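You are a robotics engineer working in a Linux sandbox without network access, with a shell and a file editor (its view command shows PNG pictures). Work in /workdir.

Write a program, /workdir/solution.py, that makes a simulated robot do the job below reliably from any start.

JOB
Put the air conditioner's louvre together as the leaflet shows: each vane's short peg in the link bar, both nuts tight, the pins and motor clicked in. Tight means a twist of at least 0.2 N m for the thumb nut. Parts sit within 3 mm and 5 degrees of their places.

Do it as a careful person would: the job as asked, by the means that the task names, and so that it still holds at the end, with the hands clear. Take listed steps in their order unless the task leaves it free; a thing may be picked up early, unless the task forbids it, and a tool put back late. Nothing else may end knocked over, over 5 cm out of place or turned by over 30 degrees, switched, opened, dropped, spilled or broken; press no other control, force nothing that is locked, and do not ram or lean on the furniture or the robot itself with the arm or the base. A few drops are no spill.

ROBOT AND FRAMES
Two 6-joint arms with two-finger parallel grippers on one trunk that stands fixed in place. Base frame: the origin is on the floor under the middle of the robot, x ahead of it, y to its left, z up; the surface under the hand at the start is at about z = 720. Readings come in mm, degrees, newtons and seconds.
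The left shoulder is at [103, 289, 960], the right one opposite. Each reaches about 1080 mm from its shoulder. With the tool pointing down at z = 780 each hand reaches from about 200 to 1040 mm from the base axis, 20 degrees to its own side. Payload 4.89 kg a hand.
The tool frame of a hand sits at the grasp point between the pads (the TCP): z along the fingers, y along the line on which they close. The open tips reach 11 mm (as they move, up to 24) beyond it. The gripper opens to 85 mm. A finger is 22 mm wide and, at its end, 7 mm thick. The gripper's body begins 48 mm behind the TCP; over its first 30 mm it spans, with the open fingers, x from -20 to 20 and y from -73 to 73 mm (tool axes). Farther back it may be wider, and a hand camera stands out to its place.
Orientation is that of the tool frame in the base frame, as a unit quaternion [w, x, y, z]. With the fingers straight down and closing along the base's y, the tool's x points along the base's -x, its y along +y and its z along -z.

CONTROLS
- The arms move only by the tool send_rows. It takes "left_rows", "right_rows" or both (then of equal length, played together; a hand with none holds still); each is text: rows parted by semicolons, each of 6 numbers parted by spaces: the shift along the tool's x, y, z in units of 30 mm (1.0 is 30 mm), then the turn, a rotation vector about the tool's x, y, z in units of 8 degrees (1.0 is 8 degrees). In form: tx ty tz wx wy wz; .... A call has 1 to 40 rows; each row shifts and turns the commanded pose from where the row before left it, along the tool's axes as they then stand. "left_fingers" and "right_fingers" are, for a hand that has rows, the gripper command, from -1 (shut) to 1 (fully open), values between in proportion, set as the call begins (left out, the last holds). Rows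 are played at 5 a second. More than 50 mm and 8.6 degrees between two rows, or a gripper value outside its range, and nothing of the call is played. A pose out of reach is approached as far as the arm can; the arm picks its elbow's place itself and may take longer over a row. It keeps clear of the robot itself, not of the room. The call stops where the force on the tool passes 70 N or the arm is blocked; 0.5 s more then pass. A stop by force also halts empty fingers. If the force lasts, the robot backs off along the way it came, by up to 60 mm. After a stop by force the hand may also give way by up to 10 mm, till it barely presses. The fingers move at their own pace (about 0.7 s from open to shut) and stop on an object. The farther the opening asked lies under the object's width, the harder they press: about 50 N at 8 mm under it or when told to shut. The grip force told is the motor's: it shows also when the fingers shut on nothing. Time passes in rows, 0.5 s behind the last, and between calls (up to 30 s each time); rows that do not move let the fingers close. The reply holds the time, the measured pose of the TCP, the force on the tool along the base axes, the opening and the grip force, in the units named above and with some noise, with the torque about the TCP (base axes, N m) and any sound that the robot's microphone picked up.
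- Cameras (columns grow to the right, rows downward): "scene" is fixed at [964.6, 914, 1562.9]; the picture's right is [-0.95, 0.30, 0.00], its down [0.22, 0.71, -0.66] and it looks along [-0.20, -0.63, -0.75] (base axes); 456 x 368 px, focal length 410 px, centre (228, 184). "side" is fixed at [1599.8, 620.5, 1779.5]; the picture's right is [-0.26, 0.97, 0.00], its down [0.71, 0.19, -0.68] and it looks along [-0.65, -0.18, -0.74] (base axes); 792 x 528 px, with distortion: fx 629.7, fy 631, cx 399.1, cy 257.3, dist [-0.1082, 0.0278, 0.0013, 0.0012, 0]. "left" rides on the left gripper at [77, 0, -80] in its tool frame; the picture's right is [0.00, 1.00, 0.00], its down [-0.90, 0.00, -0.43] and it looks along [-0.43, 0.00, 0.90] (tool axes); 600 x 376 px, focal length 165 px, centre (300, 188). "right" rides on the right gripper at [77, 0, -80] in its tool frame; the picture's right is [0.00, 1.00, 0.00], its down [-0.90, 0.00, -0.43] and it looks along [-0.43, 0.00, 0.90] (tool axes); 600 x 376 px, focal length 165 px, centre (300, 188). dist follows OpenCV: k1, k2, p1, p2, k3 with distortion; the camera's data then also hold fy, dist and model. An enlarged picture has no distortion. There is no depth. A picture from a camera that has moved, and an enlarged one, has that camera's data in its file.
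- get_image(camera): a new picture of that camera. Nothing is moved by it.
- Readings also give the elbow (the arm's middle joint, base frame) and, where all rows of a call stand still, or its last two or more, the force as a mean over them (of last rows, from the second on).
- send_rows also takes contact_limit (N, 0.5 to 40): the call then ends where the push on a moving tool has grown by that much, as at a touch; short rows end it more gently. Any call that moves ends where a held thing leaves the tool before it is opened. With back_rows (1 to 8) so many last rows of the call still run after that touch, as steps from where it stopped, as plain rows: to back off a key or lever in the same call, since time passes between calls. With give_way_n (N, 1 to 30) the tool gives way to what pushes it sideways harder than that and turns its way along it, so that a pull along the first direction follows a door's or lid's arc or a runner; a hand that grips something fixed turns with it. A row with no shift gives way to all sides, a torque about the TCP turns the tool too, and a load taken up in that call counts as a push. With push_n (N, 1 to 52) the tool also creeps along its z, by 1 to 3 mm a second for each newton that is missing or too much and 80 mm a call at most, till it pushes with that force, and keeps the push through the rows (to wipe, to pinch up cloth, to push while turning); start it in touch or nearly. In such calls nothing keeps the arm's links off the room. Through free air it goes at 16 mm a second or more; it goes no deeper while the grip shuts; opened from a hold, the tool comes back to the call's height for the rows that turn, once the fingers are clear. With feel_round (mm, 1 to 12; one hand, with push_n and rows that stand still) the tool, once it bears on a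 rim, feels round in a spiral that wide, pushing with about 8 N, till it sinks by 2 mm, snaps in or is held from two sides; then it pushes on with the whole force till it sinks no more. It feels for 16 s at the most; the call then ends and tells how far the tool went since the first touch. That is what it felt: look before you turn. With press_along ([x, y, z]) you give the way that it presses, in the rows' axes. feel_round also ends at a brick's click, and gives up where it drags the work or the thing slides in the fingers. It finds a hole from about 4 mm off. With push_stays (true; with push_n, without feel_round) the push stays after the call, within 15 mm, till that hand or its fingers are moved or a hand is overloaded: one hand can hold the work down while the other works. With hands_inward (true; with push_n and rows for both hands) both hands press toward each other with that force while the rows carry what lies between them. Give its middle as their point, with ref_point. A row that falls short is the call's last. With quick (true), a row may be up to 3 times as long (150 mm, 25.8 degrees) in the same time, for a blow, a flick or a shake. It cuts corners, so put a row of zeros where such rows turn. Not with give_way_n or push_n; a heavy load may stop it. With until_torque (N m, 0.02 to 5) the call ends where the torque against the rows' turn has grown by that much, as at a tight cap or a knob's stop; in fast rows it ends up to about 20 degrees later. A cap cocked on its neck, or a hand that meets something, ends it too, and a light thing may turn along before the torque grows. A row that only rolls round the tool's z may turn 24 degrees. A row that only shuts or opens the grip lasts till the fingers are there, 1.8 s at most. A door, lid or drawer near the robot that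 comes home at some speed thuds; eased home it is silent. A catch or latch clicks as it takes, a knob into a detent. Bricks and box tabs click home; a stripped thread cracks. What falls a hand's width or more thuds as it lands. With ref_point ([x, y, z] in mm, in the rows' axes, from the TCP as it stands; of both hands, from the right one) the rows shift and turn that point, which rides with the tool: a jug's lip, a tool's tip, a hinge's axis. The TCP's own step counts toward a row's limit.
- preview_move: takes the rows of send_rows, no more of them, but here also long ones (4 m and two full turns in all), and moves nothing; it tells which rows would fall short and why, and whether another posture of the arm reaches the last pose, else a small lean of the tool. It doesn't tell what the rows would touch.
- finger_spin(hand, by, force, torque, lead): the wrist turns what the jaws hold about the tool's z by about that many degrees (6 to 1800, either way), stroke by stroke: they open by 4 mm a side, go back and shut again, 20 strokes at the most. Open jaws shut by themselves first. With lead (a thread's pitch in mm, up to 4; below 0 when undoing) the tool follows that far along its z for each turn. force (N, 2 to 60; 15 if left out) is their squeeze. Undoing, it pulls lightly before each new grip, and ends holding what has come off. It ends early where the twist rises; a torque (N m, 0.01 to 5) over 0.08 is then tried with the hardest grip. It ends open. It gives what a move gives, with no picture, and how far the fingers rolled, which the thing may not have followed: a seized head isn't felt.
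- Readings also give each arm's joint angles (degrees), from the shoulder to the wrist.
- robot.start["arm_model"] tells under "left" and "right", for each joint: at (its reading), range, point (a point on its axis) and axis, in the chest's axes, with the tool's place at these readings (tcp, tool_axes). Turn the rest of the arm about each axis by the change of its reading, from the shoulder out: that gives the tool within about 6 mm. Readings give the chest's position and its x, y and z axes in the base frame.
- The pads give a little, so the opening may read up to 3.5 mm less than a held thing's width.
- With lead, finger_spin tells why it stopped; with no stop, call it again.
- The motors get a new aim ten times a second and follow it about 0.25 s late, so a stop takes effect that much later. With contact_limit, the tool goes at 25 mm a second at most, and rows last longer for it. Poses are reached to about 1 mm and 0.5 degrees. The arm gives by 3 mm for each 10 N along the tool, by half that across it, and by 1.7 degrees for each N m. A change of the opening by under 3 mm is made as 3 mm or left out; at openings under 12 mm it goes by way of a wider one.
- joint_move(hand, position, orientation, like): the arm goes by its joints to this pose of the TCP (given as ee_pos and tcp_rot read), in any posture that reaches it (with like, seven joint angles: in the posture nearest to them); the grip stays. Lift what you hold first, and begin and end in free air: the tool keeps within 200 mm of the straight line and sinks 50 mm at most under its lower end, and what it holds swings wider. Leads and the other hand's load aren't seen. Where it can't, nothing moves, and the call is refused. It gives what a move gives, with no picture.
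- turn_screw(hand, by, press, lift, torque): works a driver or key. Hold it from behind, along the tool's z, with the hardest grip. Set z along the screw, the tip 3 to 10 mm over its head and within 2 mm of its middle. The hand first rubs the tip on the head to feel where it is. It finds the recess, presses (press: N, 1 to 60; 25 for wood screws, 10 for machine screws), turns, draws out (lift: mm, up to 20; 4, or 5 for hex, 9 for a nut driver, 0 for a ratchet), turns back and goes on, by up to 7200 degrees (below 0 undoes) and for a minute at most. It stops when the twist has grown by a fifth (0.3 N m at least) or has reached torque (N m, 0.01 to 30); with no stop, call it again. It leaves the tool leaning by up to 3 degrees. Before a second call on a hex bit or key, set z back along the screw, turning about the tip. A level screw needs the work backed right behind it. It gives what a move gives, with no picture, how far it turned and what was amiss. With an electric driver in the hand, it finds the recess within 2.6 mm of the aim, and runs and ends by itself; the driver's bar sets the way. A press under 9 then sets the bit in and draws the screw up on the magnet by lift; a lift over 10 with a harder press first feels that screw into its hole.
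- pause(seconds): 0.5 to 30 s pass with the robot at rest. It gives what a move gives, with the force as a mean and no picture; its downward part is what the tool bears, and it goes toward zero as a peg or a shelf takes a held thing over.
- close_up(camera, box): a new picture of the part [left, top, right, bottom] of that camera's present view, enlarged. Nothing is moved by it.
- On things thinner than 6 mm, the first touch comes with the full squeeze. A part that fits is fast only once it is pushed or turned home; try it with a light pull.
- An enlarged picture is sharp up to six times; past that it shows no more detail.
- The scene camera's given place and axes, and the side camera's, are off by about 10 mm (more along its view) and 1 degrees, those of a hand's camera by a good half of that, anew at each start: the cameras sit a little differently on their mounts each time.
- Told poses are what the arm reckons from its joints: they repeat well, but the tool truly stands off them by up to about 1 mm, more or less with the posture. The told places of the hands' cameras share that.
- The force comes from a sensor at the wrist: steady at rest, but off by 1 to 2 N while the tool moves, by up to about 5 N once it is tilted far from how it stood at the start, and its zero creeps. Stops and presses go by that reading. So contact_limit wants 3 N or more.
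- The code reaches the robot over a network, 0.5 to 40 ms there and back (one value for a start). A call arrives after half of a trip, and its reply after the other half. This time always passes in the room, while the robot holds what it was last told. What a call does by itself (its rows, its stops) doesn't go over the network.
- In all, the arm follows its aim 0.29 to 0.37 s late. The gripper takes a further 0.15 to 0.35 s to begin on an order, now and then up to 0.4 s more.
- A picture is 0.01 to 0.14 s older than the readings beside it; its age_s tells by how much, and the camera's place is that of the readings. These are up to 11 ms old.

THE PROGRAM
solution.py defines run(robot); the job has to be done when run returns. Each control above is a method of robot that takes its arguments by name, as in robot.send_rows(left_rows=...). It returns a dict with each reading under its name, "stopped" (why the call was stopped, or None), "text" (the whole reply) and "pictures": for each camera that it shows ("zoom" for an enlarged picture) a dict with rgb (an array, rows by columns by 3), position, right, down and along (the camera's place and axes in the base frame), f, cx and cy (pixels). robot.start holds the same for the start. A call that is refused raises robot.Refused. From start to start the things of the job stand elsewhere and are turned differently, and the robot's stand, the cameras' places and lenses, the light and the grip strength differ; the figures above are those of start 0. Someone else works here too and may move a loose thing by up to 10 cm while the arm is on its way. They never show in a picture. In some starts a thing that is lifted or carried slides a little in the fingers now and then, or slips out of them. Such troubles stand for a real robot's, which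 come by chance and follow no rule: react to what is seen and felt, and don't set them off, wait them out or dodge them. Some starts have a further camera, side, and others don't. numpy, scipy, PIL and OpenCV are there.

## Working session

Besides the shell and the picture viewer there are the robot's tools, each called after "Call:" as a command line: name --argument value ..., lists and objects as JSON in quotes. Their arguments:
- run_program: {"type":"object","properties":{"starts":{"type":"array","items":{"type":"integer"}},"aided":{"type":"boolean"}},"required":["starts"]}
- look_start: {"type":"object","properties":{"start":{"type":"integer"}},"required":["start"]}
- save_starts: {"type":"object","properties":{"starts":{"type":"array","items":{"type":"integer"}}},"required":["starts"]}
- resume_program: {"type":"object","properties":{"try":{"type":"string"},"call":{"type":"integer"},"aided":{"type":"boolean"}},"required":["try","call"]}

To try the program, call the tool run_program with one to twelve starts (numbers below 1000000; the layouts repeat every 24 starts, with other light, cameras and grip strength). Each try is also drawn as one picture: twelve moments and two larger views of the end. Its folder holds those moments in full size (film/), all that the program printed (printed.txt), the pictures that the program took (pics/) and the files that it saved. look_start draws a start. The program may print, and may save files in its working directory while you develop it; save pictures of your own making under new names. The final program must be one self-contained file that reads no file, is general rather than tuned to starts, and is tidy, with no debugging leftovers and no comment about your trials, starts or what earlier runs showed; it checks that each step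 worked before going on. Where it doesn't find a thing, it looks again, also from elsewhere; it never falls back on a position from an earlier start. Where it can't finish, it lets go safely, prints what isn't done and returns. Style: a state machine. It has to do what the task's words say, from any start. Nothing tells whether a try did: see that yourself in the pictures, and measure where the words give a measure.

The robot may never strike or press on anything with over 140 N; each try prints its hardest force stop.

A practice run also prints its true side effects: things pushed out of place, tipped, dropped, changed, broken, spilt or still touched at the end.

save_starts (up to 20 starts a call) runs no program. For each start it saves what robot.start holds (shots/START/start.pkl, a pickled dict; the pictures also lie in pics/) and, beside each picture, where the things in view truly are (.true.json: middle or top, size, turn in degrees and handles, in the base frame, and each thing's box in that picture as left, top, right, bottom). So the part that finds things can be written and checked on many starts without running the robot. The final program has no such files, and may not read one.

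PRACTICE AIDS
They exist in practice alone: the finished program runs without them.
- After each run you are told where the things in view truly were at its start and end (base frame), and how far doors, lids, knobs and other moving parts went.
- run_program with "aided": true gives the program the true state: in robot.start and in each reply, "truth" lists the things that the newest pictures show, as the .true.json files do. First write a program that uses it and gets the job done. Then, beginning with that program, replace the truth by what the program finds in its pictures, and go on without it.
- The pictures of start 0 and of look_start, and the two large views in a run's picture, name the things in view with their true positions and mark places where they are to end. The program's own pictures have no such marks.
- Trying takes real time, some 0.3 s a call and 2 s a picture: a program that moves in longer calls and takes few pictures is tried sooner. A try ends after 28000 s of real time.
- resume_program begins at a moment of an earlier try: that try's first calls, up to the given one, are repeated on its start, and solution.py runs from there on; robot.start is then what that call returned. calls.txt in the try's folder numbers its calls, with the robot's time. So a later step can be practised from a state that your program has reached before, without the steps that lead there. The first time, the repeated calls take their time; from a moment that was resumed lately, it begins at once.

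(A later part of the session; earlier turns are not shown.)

View /workdir/v/a.png

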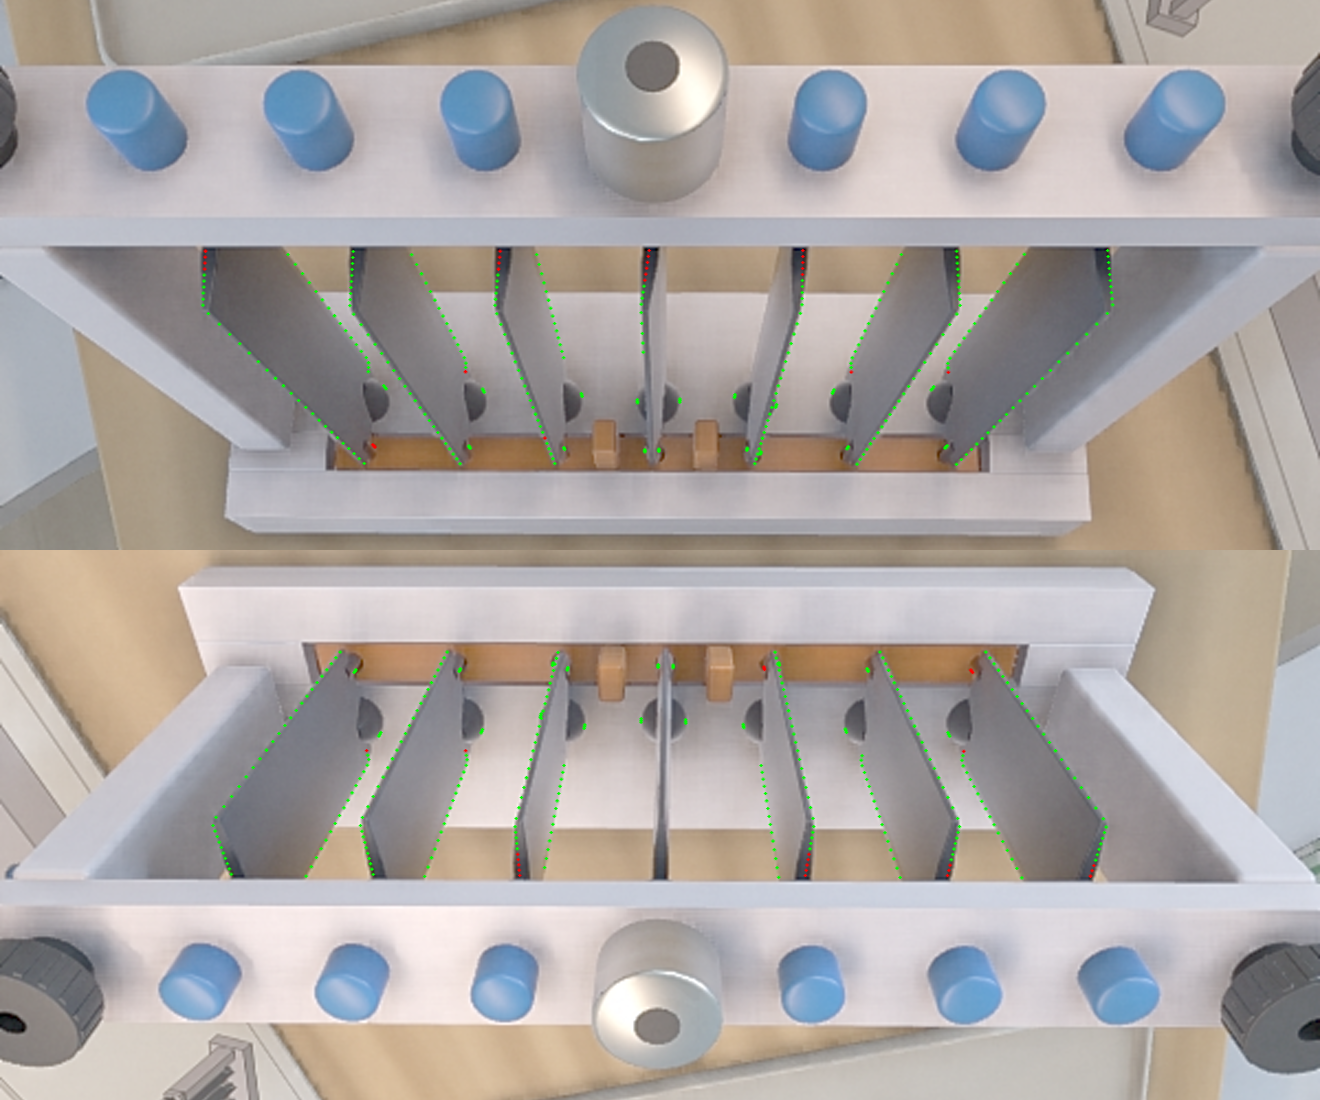

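```bash
cd /workdir; wc -l src/*.py; cat build.sh; cat dev/t5.py; grep -n "def " src/65_skills.py
```

```text
    24 src/00_header.py
    92 src/10_geometry.py
   182 src/20_shape.py
   209 src/25_models.py
   174 src/30_view.py
   181 src/35_search.py
   261 src/40_arm.py
   168 src/45_grasps.py
    58 src/50_planning.py
   219 src/55_cell.py
   297 src/60_plans.py
   394 src/65_skills.py
   250 src/70_job.py
  2509 total
#!/bin/bash
cd /workdir; cat src/*.py "$@" > solution.py; python3 -c "import ast;ast.parse(open('solution.py').read())"
exec(open('/workdir/dev/pv.py').read())
R=rundir('026'); j=job_from(rundir('024_start114')+'/states/1068.pkl'); c=j.cell; c.frame.pose=c.frame.pose.shifted(np.array([35,-4,0]))
fs=sorted(glob.glob(R+'/pics/*_zoom.png'),key=lambda f:int(f.split('/')[-1].split('_')[0])); print([f[-14:] for f in fs]); ims=[]
cams=[l for l in open(R+'/log.txt') if ' send_r' in l]; print(cams[0][:30],cams[-2][:30])
for f in (fs[0],fs[-1]):
    best=None
    for a in c.arms:
        v=pic(f,a,30); p,q=track(c.frame.kind.shape,c.frame.pose,v,ON_TABLE,c.frame.pose,[turn(EZ,y) for y in range(-3,4)],grid(range(-10,11),range(-10,11),[0]))
        if not best or q>best[0]: best=q,p,v
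    q,c.frame.pose,v=best; print(q,c.frame.pose.local(v.camera.p),v.f)
    v.screens+=c.assembly(); B=[]
    for x in HOLES:
        t=c.frame.pose@Pose([x,0,0]); O=[fit(VANE.shape,t@Pose(R=turn(EZ,y)),[v],FINE[3:],ON_PIVOTS) for y in range(-9,10,3)]
        print(x,' '.join('%.1f/%d'%(bearing((t.inverse()@p).x),100*q) for p,q in O)); B.append((VANE.shape,max(O,key=lambda o:o[1])[0]))
    ims.append(draw(v,B,2.2,.5)[150:700])
cv2.imwrite('v/a.png',np.vstack(ims))
8:def corners_of(shape, pose, margin=6):
14:def track(shape, expected, view, slack, anchor, turns, shifts):
30:def check_hold(arm):
35:def locate_load(arm, tool, view, slack):
45:def measure_load(arm, view):
52:def look_at_load(arm, screens=()):
56:def measure_frame(cell, view, place):
69:def measure_fitted(cell, kind, place):
87:def measure_swings(cell):
115:def close_on(arm, kind, width, goal):
131:def let_go(arm, way):
137:def pick_up(cell, pick):
156:def hand_over(cell, giver, target):
189:def lay_down(cell, arm):
199:def drag(cell, arm, pose, shift):
211:def slide(cell, thing, shift):
216:    def look():
237:def put_back(cell):
242:def draw_out(arm, way):
249:def back_out(cell, arm):
274:def lookout(cell, arm, seat):
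287:def look_at_seat(cell, arm, place):
298:def line_up(cell, arm, place):
310:def rolls(*stretches):
315:def insert(cell, arm, place):
319:    def height():
339:def over_place(cell, place, height):
348:def tighten(cell, place, offset):
372:def press_home(cell, kind, place, offset):
383:def straighten(cell, place):
```

```bash
cd /workdir; cat src/70_job.py
```

```text
# ---------------------------------------------------------------- the job

STRAIGHT = 3.0      # how far a vane may have swung at the end
PATIENCE = 24       # setbacks and detours that one step of the leaflet may take


class Job:
    """The assembly as a state machine: each state is a method that gives the next state, or None at the end."""

    def __init__(self, robot):
        self.robot, self.cell = robot, Cell(robot)
        self.wanted, self.pick = [], None       # the parts of which one is to be picked up next, and how
        self.is_clearing = False                # whether it is wanted because it lies in the way
        self.to_fit = True                      # whether it is to be fitted, or only moved
        self.inserted, self.securings = False, 0    # how far the part of this step has come
        self.is_tight = False
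        self.askew = []                         # where along the frame vanes have swung too far
        self.offset = None                      # its pose from its place
        self.troubles = self.fumbles = 0        # in this step, and with the part now in hand
        self.last_seen, self.has_searched = None, False       # where the part of this step was last seen

    step = property(lambda self: LEAFLET[self.cell.steps_done])
    holder = property(lambda self: next((arm for arm in self.cell.arms if arm.load), None))

    def run(self):
        state = self.calibrate
        while state and self.troubles < PATIENCE:
            try:
                state = state()
            except (Setback, self.robot.Refused) as trouble:
                print(f"Setback: {trouble}")
                self.troubles += 1
                state = self.recover
        if state:
            self.give_up()

    def calibrate(self):
        for arm in self.cell.arms:
            if not arm.is_calibrated:
                arm.grip(OPEN)
                arm.calibrate()
            if not arm.is_calibrated:
                self.cell.go(arm, np.r_[PARKED, 50 * (self.troubles % 5 - 2)])
                raise Setback(f"the {arm.name} camera does not make out its fingers")
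        return self.survey

    def survey(self):
        self.cell.survey()
        self.has_searched = False
        return self.plan

    def plan(self):
        """Decides what the next step of the leaflet calls for."""
        cell = self.cell
        if cell.steps_done == len(LEAFLET):
            return self.review
        if self.inserted:
            return self.check
        if not is_within_reach(cell, cell.frame.pose):
            return self.fetch_frame
        kind, place = self.step
        obstacles = in_the_way(cell, kind, cell.frame.pose @ place)
        self.wanted, self.is_clearing = obstacles[:1] or cell.all_of(kind), bool(obstacles)
        if not self.wanted and self.has_searched:
            raise Setback(f"no {kind.name} is in sight")
        return self.choose if self.wanted else self.search

    def search(self):
        """Looks closely at place after place, till it finds the part that the survey has missed."""
        cell, kind = self.cell, self.step[0]
        self.troubles += 3
        self.has_searched = True
        for spot in cell.hiding_places(cell.trays[kind is VANE].pose.p if self.last_seen is None else self.last_seen):
            if any(part.support > FAIR for part in cell.inspect(spot, kind)):
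                break
        return self.plan

    def fetch_frame(self):
        self.troubles += 1
        slide(self.cell, self.cell.frame, frame_shift(self.cell))
        return self.plan

    def choose(self):
        """Looks closely at the wanted parts till there is one that can be picked up."""
        cell, kind, seen = self.cell, self.wanted[0].kind, []
        target = cell.frame.pose @ self.step[1] if kind is self.step[0] else None

        def bother(part):
            reach = np.linalg.norm(part.middle - cell.nearest_arm(part.middle).base)
            return reach + 200 * is_covered(cell, part) - 300 * part.support

        for thing in sorted(self.wanted, key=bother):
            if all(np.linalg.norm(thing.middle - part.middle) > 15 for part in seen):
                self.last_seen, parts = thing.middle, cell.inspect(thing.middle, kind)
                if self.is_clearing:
                    parts = [part for part in parts if np.linalg.norm(part.middle - thing.middle) < 40]
                else:
                    parts = [part for part in parts
                             if part.support > FAIR or self.has_searched and cell.is_near_tray(part, 15)]
                self.pick, self.to_fit = parts and best_pick(cell, parts, target), bool(target)
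                if self.pick:
                    return self.take
                seen += parts
        self.wanted = sorted((part for part in seen if part in cell.parts), key=lambda part: -part.support)
        if not self.wanted and (self.has_searched or self.is_clearing):
            raise Setback(f"the {kind.name} is not where it was seen")
        return self.make_room if self.wanted else self.search

    def make_room(self):
        """Moves a part that cannot be picked up for fitting as it lies."""
        self.troubles += 1
        self.pick, self.to_fit = best_pick(self.cell, self.wanted, None), False
        if self.pick:
            return self.take
        for part in self.wanted:
            shift = tray_shift(self.cell, part)
            if shift is not None:
                slide(self.cell, self.cell.trays[1], shift)
                return self.plan
        for part in self.wanted:
            plan = part.support > FAIR and best_drag(self.cell, part)
            if plan:
                drag(self.cell, *plan)
                part.pose = part.pose.shifted(plan[2])
                return self.plan
        raise Setback(f"no hand gets at the {self.wanted[0].kind.name}")

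    def take(self):
        self.fumbles = 0
        pick_up(self.cell, self.pick)
        return self.carry

    def carry(self):
        """Passes the part from hand to hand till it is held for fitting."""
        arm = self.holder
        if not self.to_fit or self.fumbles > 3:
            lay_down(self.cell, arm)
            return self.plan
        target = self.cell.frame.pose @ self.step[1]
        if seats(arm, arm.load, arm.grasp, target):
            return self.fit
        self.fumbles += 0.5
        self.to_fit = hand_over(self.cell, arm, target)
        self.troubles += not self.to_fit
        return self.carry

    def fit(self):
        for arm in self.cell.arms:
            arm.has_heard_snap = False
        self.inserted, self.securings, self.is_tight = True, 0, False
        insert(self.cell, self.holder, self.step[1])
        return self.check

    def check(self):
        """Measures where the part sits in the frame."""
        cell, (kind, place) = self.cell, self.step
        self.offset = measure_fitted(cell, kind, place)
        if self.offset is None:
            self.inserted = False
            raise Setback(f"the {kind.name} is not seen in its place")
        is_seated = (self.offset.p[2] < 2 and np.linalg.norm(self.offset.p[:2]) < 2.2
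                     and (kind in ROUND or Pose().gap_to(self.offset)[1] < 5))
        if kind is NUT and not (is_seated and self.is_tight):
            return self.screw_down
        if kind in (PIN, MOTOR) and self.securings < 3:
            if not (is_seated and self.securings and any(arm.has_heard_snap for arm in cell.arms)):
                return self.click_in
        if not is_seated:
            self.inserted = False
            cell.parts.append(Thing(kind, cell.frame.pose @ place @ self.offset))
            raise Setback(f"the {kind.name} does not sit right")
        cell.tick_off()
        cell.tried, self.inserted, self.troubles = [], False, 0
        self.last_seen, self.has_searched = None, False
        print(f"Done: {kind.name} ({cell.steps_done} of {len(LEAFLET)})")
        return self.plan

    def screw_down(self):
        self.troubles += 3 * bool(self.securings)
        self.securings += 1
        tighten(self.cell, self.step[1], self.offset)
        self.is_tight = True
        return self.check

    def click_in(self):
        self.securings += 1
        press_home(self.cell, *self.step, self.offset)
        return self.check

    def recover(self):
        """Gets both hands clear, and goes on with what is still in them."""
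        cell = self.cell
        for arm in sorted(cell.arms, key=lambda arm: bool(arm.load)):
            if arm.load and not arm.is_holding:
                arm.load, self.last_seen = None, arm.load_pose.p
            back_out(cell, arm)
        if not cell.frame:
            return self.calibrate
        is_routine = self.troubles % 3 > 0
        if cell.is_frame_lost and is_routine:
            cell.find_frame()
        if self.holder:
            self.inserted, self.fumbles = False, self.fumbles + 1
            return self.carry
        is_known = (cell.steps_done == len(LEAFLET) or self.inserted
                    or len(cell.all_of(self.step[0])) == cell.missing(self.step[0]))
        return self.plan if is_known and is_routine else self.survey

    def review(self):
        """Measures whether the vanes have stayed straight while the other parts went in."""
        swings = measure_swings(self.cell)
        self.askew = [x for x in swings if abs(swings[x]) > STRAIGHT]
        if self.askew:
            return self.straighten
        return self.put_back if self.cell.displaced() else self.finish

    def straighten(self):
        self.troubles += 3
        for x in self.askew:
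            straighten(self.cell, Pose([x, 0, 0]))
        return self.review

    def put_back(self):
        self.troubles += 1
        put_back(self.cell)
        return self.review

    def finish(self):
        for arm in self.cell.arms:
            self.cell.park(arm)
        print("The louvre is together.")

    def give_up(self):
        """Puts down what is held and back what was slid, gets the hands clear and tells what is left to do."""
        cell = self.cell
        actions = [*itertools.product((back_out, lay_down), cell.arms), (put_back,),
                   *((Cell.park, arm) for arm in cell.arms)]
        for action, *arguments in actions:
            try:
                action(cell, *arguments)
            except (Setback, self.robot.Refused) as trouble:
                print(f"Setback: {trouble}")
        left = [kind.name for kind, _ in LEAFLET[cell.steps_done:]] or ["setting the vanes straight"]
        print("Not done:", ", ".join(left + [f"putting back the {thing.kind.name}" for thing in cell.displaced()]))


def run(robot):
    Job(robot).run()
```

```bash
cd /workdir; cat src/65_skills.py
```

```text
# ---------------------------------------------------------------- measuring at close range

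UNLIKELY = (0.012, 0.003)       # the support that a pose has to gain for each mm and degree off the expected one


def corners_of(shape, pose, margin=6):
    """Points that a picture has to take in to show the whole body."""
    balls = placed(evenly(shape.balls, 60), pose)
    return (balls[:, None, :3] + (balls[:, 3:, None] + margin) * np.vstack([np.eye(3), -np.eye(3)])).reshape(-1, 3)


def track(shape, expected, view, slack, anchor, turns, shifts):
    """The pose of a body that is expected at a pose but may have turned and shifted about the anchor, and how sure it is."""
    starts = []
    for rotation in turns:
        start = anchor @ Pose(R=rotation) @ anchor.inverse() @ expected
        scores = view.agreement(shape, start, shifts @ anchor.R.T, 3)
        starts.append((scores.max(), start.shifted(anchor.R @ shifts[scores.argmax()])))
    options = []
    for start in [expected] + [start for _, start in sorted(starts, key=lambda entry: -entry[0])[:3]]:
        pose, quality = fit(shape, start, [view], FINE, slack, anchor)
        quality -= np.dot(anchor.gap_to(pose @ expected.inverse() @ anchor), UNLIKELY)
        options.append((pose, quality, len(view.outline(shape, pose)[0])))
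    plenty = 0.6 * max(count for *_, count in options) + 1      # a pose that hides most of the body proves little
    return max(options, key=lambda option: option[1] * min(option[2] / plenty, 1))[:2]


def check_hold(arm):
    if not -3.5 < arm.width - arm.grasp.width < 2.5:
        raise Setback(f"the {arm.load.name} is not in the {arm.name} hand as it should be")


def locate_load(arm, tool, view, slack):
    """The pose of the arm's load in a picture of either hand. The load may have slid or swung between the pads."""
    pose, quality = track(arm.load.shape, tool @ arm.grasp.pose.inverse(), view, slack, tool.shifted(18 * tool.z),
                          [turn(EY, pitch) for pitch in np.arange(-40, 41, 2.5)],
                          grid(np.arange(-12, 12.1, 1), [0], np.arange(-6, 12.1, 1)))
    if quality < DOUBTFUL:
        raise Setback(f"the {arm.load.name} is not seen in the {arm.name} hand")
    return pose


def measure_load(arm, view):
    """Finds from a picture of the hand's own camera how the load sits in the fingers, unless these hide it."""
    check_hold(arm)
    if len(view.outline(arm.load.shape, arm.load_pose)[0]) >= 20:
        arm.grasp = Grasp(arm.grasp.grip, locate_load(arm, view.tool, view, IN_HAND).inverse() @ view.tool)


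def look_at_load(arm, screens=()):
    measure_load(arm, arm.look_at(corners_of(arm.load.shape, arm.load_pose), screens))


def measure_frame(cell, view, place):
    """Renews the frame's pose from what the picture shows round that place in it, unless the hand hides it all."""
    frame = cell.frame
    if len(view.outline(*frame.body)[0]) < 25:
        return
    pose, quality = track(frame.kind.shape, frame.pose, view, ON_TABLE, frame.pose @ place,
                          [turn(EZ, yaw) for yaw in np.arange(-8, 8.1, 1)], grid(range(-10, 11), range(-10, 11), [0]))
    if quality < DOUBTFUL + 0.1 or likeliest(frame.kind, pose, [view], 50) is not pose:
        cell.is_frame_lost = True
        raise Setback("the frame is not where it was")
    frame.pose = Pose(pose.p, turn(EZ, bearing(pose.x)))


def measure_fitted(cell, kind, place):
    """Looks at the part at that place, if need be from several sides; gives its pose from the place, or None."""
    middle, view = (cell.frame.pose @ place)(kind.shape.bounds[0]), None
    arm = min(cell.arms, key=lambda arm: np.linalg.norm(arm.pose.p - middle))
    for _ in range(3):
        if view or np.linalg.norm(arm.pose.p - middle) > 150:
            arm = cell.nearest_arm(middle)
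            cell.travel(arm, cell.vantage(arm, middle, 200 + kind.shape.bounds[1], view))
        target = cell.frame.pose @ place
        view = arm.look_at(corners_of(kind.shape, target, 35), [(kind.shape, target)])
        measure_frame(cell, view, place)
        target, view.screens[1:] = cell.frame.pose @ place, cell.screens()
        pose, quality = track(kind.shape, target, view, IN_FRAME, target, [np.eye(3)], np.outer(np.arange(0, 11, 0.5), EZ))
        if quality > DOUBTFUL:
            return target.inverse() @ likeliest(kind, pose, [view], 15)
    return None


def measure_swings(cell):
    """By how many degrees each of the fitted vanes has swung from its place, seen from behind the frame."""
    swings, middle = {}, cell.frame.pose([0, BLADE[1], 70])
    for along in (0, -0.3, 0.3):
        side = cell.frame.pose.R @ [along, 0.6, 1]
        arm = cell.nearest_arm(middle)
        cell.travel(arm, cell.vantage(arm, middle, 250, side=side))
        view = arm.look_at(cell.frame.pose(grid((-130, 130), (-20, 40), (0, RAIL_TOP))))
        measure_frame(cell, view, Pose())
        view.screens += cell.assembly()
        for x in set(HOLES) - set(swings):
            target = cell.frame.pose @ Pose([x, 0, 0])
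            pose, quality = max((fit(VANE.shape, target @ Pose(R=turn(EZ, yaw)), [view], FINE[3:], ON_PIVOTS)
                                 for yaw in range(-9, 10, 3)), key=lambda option: option[1])
            if quality > FAIR:
                swings[x] = bearing(target.local(pose(EX)) - target.local(pose.p))
        if len(swings) == len(HOLES):
            return swings
    raise Setback("not all the vanes are seen in their places")


# ---------------------------------------------------------------- picking up, passing on and moving aside

SQUEEZE = {VANE: 6, LINK: 6}        # by how much the opening asked is too small, where not by the most
HARD_SQUEEZE = 10
STILL = [np.zeros(6)]


def close_on(arm, kind, width, goal):
    """Goes the last of the way to a grasp, stopping at a touch, and shuts the fingers; backs off if that fails."""
    opening = arm.asked
    arm.arrive(goal.shifted(-24 * goal.z))
    left = arm.feel_toward(goal, 2.5)
    if left < 3.5:
        if left:
            arm.shift(-1.0 * goal.z)
        arm.grip(width - SQUEEZE.get(kind, HARD_SQUEEZE))
        if -3.5 < arm.width - width < 2.5:
            return
        arm.grip(opening)
    arm.shift(-BACK_OFF * goal.z, 12)
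    raise Setback(f"the fingers did not get {'hold of' if left < 3.5 else 'down to'} the {kind.name}")


def let_go(arm, way):
    arm.grip(arm.width + 8)
    arm.load = None
    arm.shift(way, 10)


def pick_up(cell, pick):
    thing, arm, grasp = pick.thing, pick.arm, pick.grasp
    goal = thing.pose @ grasp.pose
    cell.tried.append(goal)
    cell.travel(arm, goal.shifted(-BACK_OFF * goal.z), pick.opening)
    view = arm.look_at(corners_of(*thing.body), cell.bodies(without=thing))
    pose, quality = fit(thing.kind.shape, thing.pose, [view], FINE[1:], (1, 1, 0.4, 2, 2, 2), Pose(goal.p))
    if quality < 0.6 * thing.support:
        raise Setback(f"the {thing.kind.name} is no longer where it was seen")
    close_on(arm, thing.kind, grasp.width, goal.shifted(pose(grasp.tips) - thing.pose(grasp.tips)))
    cell.parts.remove(thing)
    arm.load, arm.grasp = thing.kind, Grasp(grasp.grip, pose.inverse() @ arm.pose)
    if arm.shift(20 * EZ, 5, contact_limit=20) or arm.shift(45 * EZ, 15):
        cell.parts.append(thing)
        let_go(arm, -BACK_OFF * goal.z)
        raise Setback(f"the {thing.kind.name} did not come up")
    look_at_load(arm)


def hand_over(cell, giver, target):
    """Passes the load to the other hand; gives whether there was a way to do so."""
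    taker, kind = cell.other(giver), giver.load
    for _ in range(3):
        plan = next_pass(cell, giver, target)
        if plan is None:
            return False
        taking, pose = plan
        cell.travel(giver, pose @ giver.grasp.pose)
        look_at_load(giver)
        goal = giver.load_pose @ taking.pose
        if hands_gap(giver.grasp, taking) > 1 and taker.reaches(goal, -BACK_OFF * goal.z):
            break
    else:
        raise Setback(f"the {kind.name} does not keep its place in the {giver.name} hand")
    for _ in range(2):
        cell.travel(taker, goal.shifted(-BACK_OFF * goal.z), taking.width + 2 * MARGINS[0])
        view = taker.look_at(corners_of(kind.shape, giver.load_pose, 10), [(giver.hand, giver.pose)])
        pose = locate_load(giver, giver.pose, view, IN_OTHER_HAND)
        giver.grasp = Grasp(giver.grasp.grip, pose.inverse() @ giver.pose)
        aimed_at, goal = goal, pose @ taking.pose
        if max(aimed_at.gap_to(goal)) < 4:
            break
    if hands_gap(giver.grasp, taking) < 0:
        raise Setback(f"the hands have no room to pass the {kind.name} on")
    close_on(taker, kind, taking.width, goal)
    taker.load, taker.grasp = kind, Grasp(taking.grip, pose.inverse() @ taker.pose)
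    let_go(giver, -BACK_OFF * giver.pose.z)
    cell.park(giver)
    look_at_load(taker)
    return True


def lay_down(cell, arm):
    if not arm.load:
        return
    goal = resting_place(cell, arm)
    cell.travel(arm, goal.shifted(BACK_OFF * EZ))
    arm.feel_toward(goal.shifted(-1.5 * EZ), 4)
    cell.parts.append(Thing(arm.load, arm.load_pose))
    let_go(arm, BACK_OFF * EZ)


def drag(cell, arm, pose, shift):
    """Sets the fingertips on a thing and drags it along."""
    cell.tried.append(pose.shifted(shift))
    cell.travel(arm, pose.shifted(BACK_OFF * EZ), STRADDLE)
    arm.arrive(pose.shifted(12 * EZ))
    if arm.feel_toward(pose.shifted(-8 * EZ), 1.0):
        arm.shift(-1.7 * EZ, 0.5)
        arm.shift(shift, 2.5, contact_limit=15)
    arm.shift(5 * EZ, 1)
    arm.shift(BACK_OFF * EZ, 15)


def slide(cell, thing, shift):
    """Takes the frame by a post, or the vane tray by a socket, and slides it over the table."""
    arm, width, grasp = best_handle(cell, thing, shift)
    riders = [part for part in cell.parts if thing.kind is VANE_TRAY and is_over(thing, part.middle)]

    def look():
        view = arm.look_at(thing.pose(grasp.p + grid((-80, 80), (-80, 80), (-120, 20))), cell.bodies(without=thing))
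        if thing is cell.frame:
            measure_frame(cell, view, Pose(grasp.p))
        else:
            remeasure(thing, [view])

    cell.tried.append(thing.pose @ grasp)
    cell.travel(arm, (thing.pose @ grasp).shifted(70 * EZ), width + 2 * MARGINS[0])
    look()
    close_on(arm, thing.kind, width, thing.pose @ grasp)
    start = arm.pose.p
    arm.shift(shift, 4, contact_limit=25)
    moved = (arm.pose.p - start) * [1, 1, 0]
    for rider in (thing, *riders):
        rider.pose = rider.pose.shifted(moved)
    cell.shifts[thing.kind.name] = cell.shifts.get(thing.kind.name, 0) + moved
    let_go(arm, 70 * EZ)
    look()


def put_back(cell):
    for thing in cell.displaced():
        slide(cell, thing, -cell.shifts[thing.kind.name])


def draw_out(arm, way):
    """Stops pushing and moves the hand that way, unless something holds it back; gives whether it came free."""
    arm.aim = arm.pose
    arm.follow([], rest=2)
    return not arm.shift(way, 4, contact_limit=TOUCH + 1)


def back_out(cell, arm):
    """Takes a hand that is close to something a little away: along its fingers or upward, as there is more room."""
    arm.aim = arm.pose
    if cell.clearance(arm, arm.joints) > ROOM:
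        return
    options = []
    for way in (-BACK_OFF * arm.pose.z, BACK_OFF * EZ):
        stops = [arm.solve(arm.pose.shifted(share * way)) for share in (0.15, 0.4, 1)]
        if all(joints is not None for joints in stops):
            options.append((sum(cell.clearance(arm, joints) for joints in stops), way))
    if options:
        way = max(options, key=lambda option: option[0])[1]
        if not draw_out(arm, way):
            let_go(arm, -BACK_OFF * arm.pose.z)


# ---------------------------------------------------------------- fitting

ENTRY = {LINK: CHANNEL_DEPTH, VANE: 16, RAIL: 22, NUT: 12, PIN: SHANK, MOTOR: SHANK}      # height at the first touch
ENTERED = {LINK: 2.5, VANE: 2.5, RAIL: 2.5, NUT: 8.5, PIN: 11, MOTOR: 11}       # height at which the hand may let go
PROBES = ((0, 0), (0, 0), (1.5, 0), (-1.5, 0), (0, 1.3), (0, -1.3))             # where it is tried, from its place
SNUG, TIGHT = 0.06, 0.32        # N m
HOLD_DOWN = 25      # the push that keeps the frame from turning along with a nut


def lookout(cell, arm, seat):
    """Where the load hangs, from its seat, while the camera sees it and the seat: over it, or else beside it."""
    height = ENTRY[arm.load] + 7
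    for aside in {VANE: (0, -65, 70), RAIL: (-65, 70)}.get(arm.load, ()):
        offset = aside * cell.frame.pose.y + (height + 12 * bool(aside)) * EZ
        tool = (seat @ arm.grasp.pose).shifted(offset)
        eye, marks = cell.frame.pose.local(tool(CAMERA_MOUNT.p)), cell.frame.pose.local(seat.p + np.array([8 * EZ, offset]))
        if (arm.reaches(tool, (CLEAR_OF_FRAME[arm.load] - offset[2]) * EZ)
                and not cell.frame.kind.shape.hides(eye, marks, 2).any()):
            return offset
    return height * EZ


def look_at_seat(cell, arm, place):
    """Measures the load and the frame round its place in one picture; gives the pose in which the load is to end."""
    shape = arm.load.shape
    around = np.vstack([corners_of(shape, arm.load_pose), corners_of(shape, cell.frame.pose @ place, 35)])
    view = arm.look_at(around, cell.screens())
    measure_load(arm, view)
    view.screens.append((shape, arm.load_pose))
    measure_frame(cell, view, place)
    return cell.frame.pose @ place


def line_up(cell, arm, place):
    """Brings the load close to its place; gives the place as it is turned for this grasp."""
    kind = arm.load
    seat = min(seats(arm, kind, arm.grasp, cell.frame.pose @ place),
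               key=lambda pose: abs(arm.solve(pose @ arm.grasp.pose)[5]))
    low, place = lookout(cell, arm, seat), cell.frame.pose.inverse() @ seat
    cell.travel(arm, (seat @ arm.grasp.pose).shifted([*low[:2], CLEAR_OF_FRAME[kind]]))
    arm.arrive((look_at_seat(cell, arm, place) @ arm.grasp.pose).shifted(low))
    look_at_seat(cell, arm, place)
    return place


def rolls(*stretches):
    """Twists that roll the tool, from pairs of degrees a row and number of rows."""
    return [np.r_[0, 0, 0, 0, 0, np.radians(angle)] for angle, count in stretches for _ in range(count)]


def insert(cell, arm, place):
    """Lowers the load into its place and lets go of it. Where it lands on the rim, it is lifted and aimed anew."""
    kind, place = arm.load, line_up(cell, arm, place)

    def height():
        return (cell.frame.pose @ place).local(arm.load_pose.p)[2]

    for probe in PROBES:
        goal = (cell.frame.pose @ place @ arm.grasp.pose).shifted(cell.frame.pose.R[:, :2] @ probe)
        arm.arrive(goal.shifted((ENTRY[kind] + 3) * EZ))
        arm.feel_toward(goal.shifted(-3 * EZ), 2, 12)
        if kind in (VANE, NUT) and ENTERED[kind] < height() < max(ENTRY[kind] - 6, 11):
            arm.press(4 if kind is VANE else 10, rolls((1.5, 7), (-1.5, 14), (1.5, 7)))
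        look_at_seat(cell, arm, place)
        excess = height() - ENTRY[kind]
        if height() < ENTERED[kind] or not draw_out(arm, (3 - excess) * EZ):
            let_go(arm, 45 * EZ)
            return
        if abs(excess) < 4:     # it stood on the rim, which tells its distance better than the picture does
            sight = arm.load_pose.p - arm.pose(arm.mount.p)
            arm.grasp = Grasp(arm.grasp.grip, arm.load_pose.shifted(-excess * sight / sight[2]).inverse() @ arm.pose)
    raise Setback(f"the {kind.name} did not go in")


def over_place(cell, place, height):
    """An arm, and the pose of its tool straight over a place in the frame with the fingers closing across the frame."""
    poses = [cell.frame.pose @ pointing_down(place.p + height * EZ, facing) for facing in (0, 180)]
    options = [(arm.pose.gap_to(pose), arm, pose) for arm in cell.arms for pose in poses if arm.reaches(pose, 30 * EZ)]
    if not options:
        raise Setback("no hand reaches over the frame")
    return min(options, key=lambda option: sum(option[0]))[1:]


def tighten(cell, place, offset):
    """Spins down the nut that sits at that offset from its place, then turns it on till the wrist feels it tight."""
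    width = GRIPS[NUT][0].width
    arm, pose = over_place(cell, place, offset.p[2] + 10 + fingertip(width))
    pose = pose.shifted(cell.frame.pose.R @ (offset.p * [1, 1, 0]))
    cell.travel(arm, pose.shifted(30 * EZ), width + 10)
    if arm.feel_toward(pose, 3) > 3:
        raise Setback("the fingers did not get down to the thumb nut")
    for _ in range(4):
        if arm.call("finger_spin", hand=arm.name, by=1080, lead=1.0, torque=SNUG, force=15)["stopped"]:
            break
    arm.unwind()
    zero, twist = arm.read("wrist_torque")[2], 0.0
    arm.grip(width - HARD_SQUEEZE)
    for _ in range(10):
        arm.press(HOLD_DOWN, 3 * STILL + rolls((0.5, 8 if twist > 2 * SNUG else 14)))
        twist = arm.read("wrist_torque")[2] - zero
        if twist > TIGHT or not arm.is_holding:
            break
    let_go(arm, 45 * EZ)
    if twist < TIGHT:
        raise Setback("the thumb nut did not come tight")


def press_home(cell, kind, place, offset):
    """Presses with the shut fingertips on the head of the pin or motor that sits at that offset from its place."""
    arm, pose = over_place(cell, place, offset.p[2] + GRIPS[kind][0].high + fingertip(0))
    cell.travel(arm, pose.shifted(15 * EZ), 0)
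    arm.feel_toward(pose.shifted(-3 * EZ), 2)
    for force in (25, 40, 51):
        arm.press(force, 6 * STILL)
    arm.shift(10 * EZ, 5)
    arm.shift(20 * EZ, width=40)


def straighten(cell, place):
    """Swings the vane at that place straight, by shutting the fingers on its blade where that should be."""
    arm, pinch = best_pinch(cell, place)
    back = Pose(-BACK_OFF * EZ)
    cell.travel(arm, cell.frame.pose @ pinch @ back, PINCH_OPENING)
    arm.arrive(cell.frame.pose @ pinch @ Pose(-24 * EZ))
    measure_frame(cell, arm.look_at(cell.frame.pose(place.p + grid((-60, 60), (-20, 40), (60, 150)))), place)
    arm.arrive(cell.frame.pose @ pinch @ Pose(-24 * EZ))
    if arm.feel_toward(cell.frame.pose @ pinch, 2.5) < 3:
        arm.grip(0)
        arm.grip(PINCH_OPENING)
    arm.straight(arm.aim @ back, 8)
```

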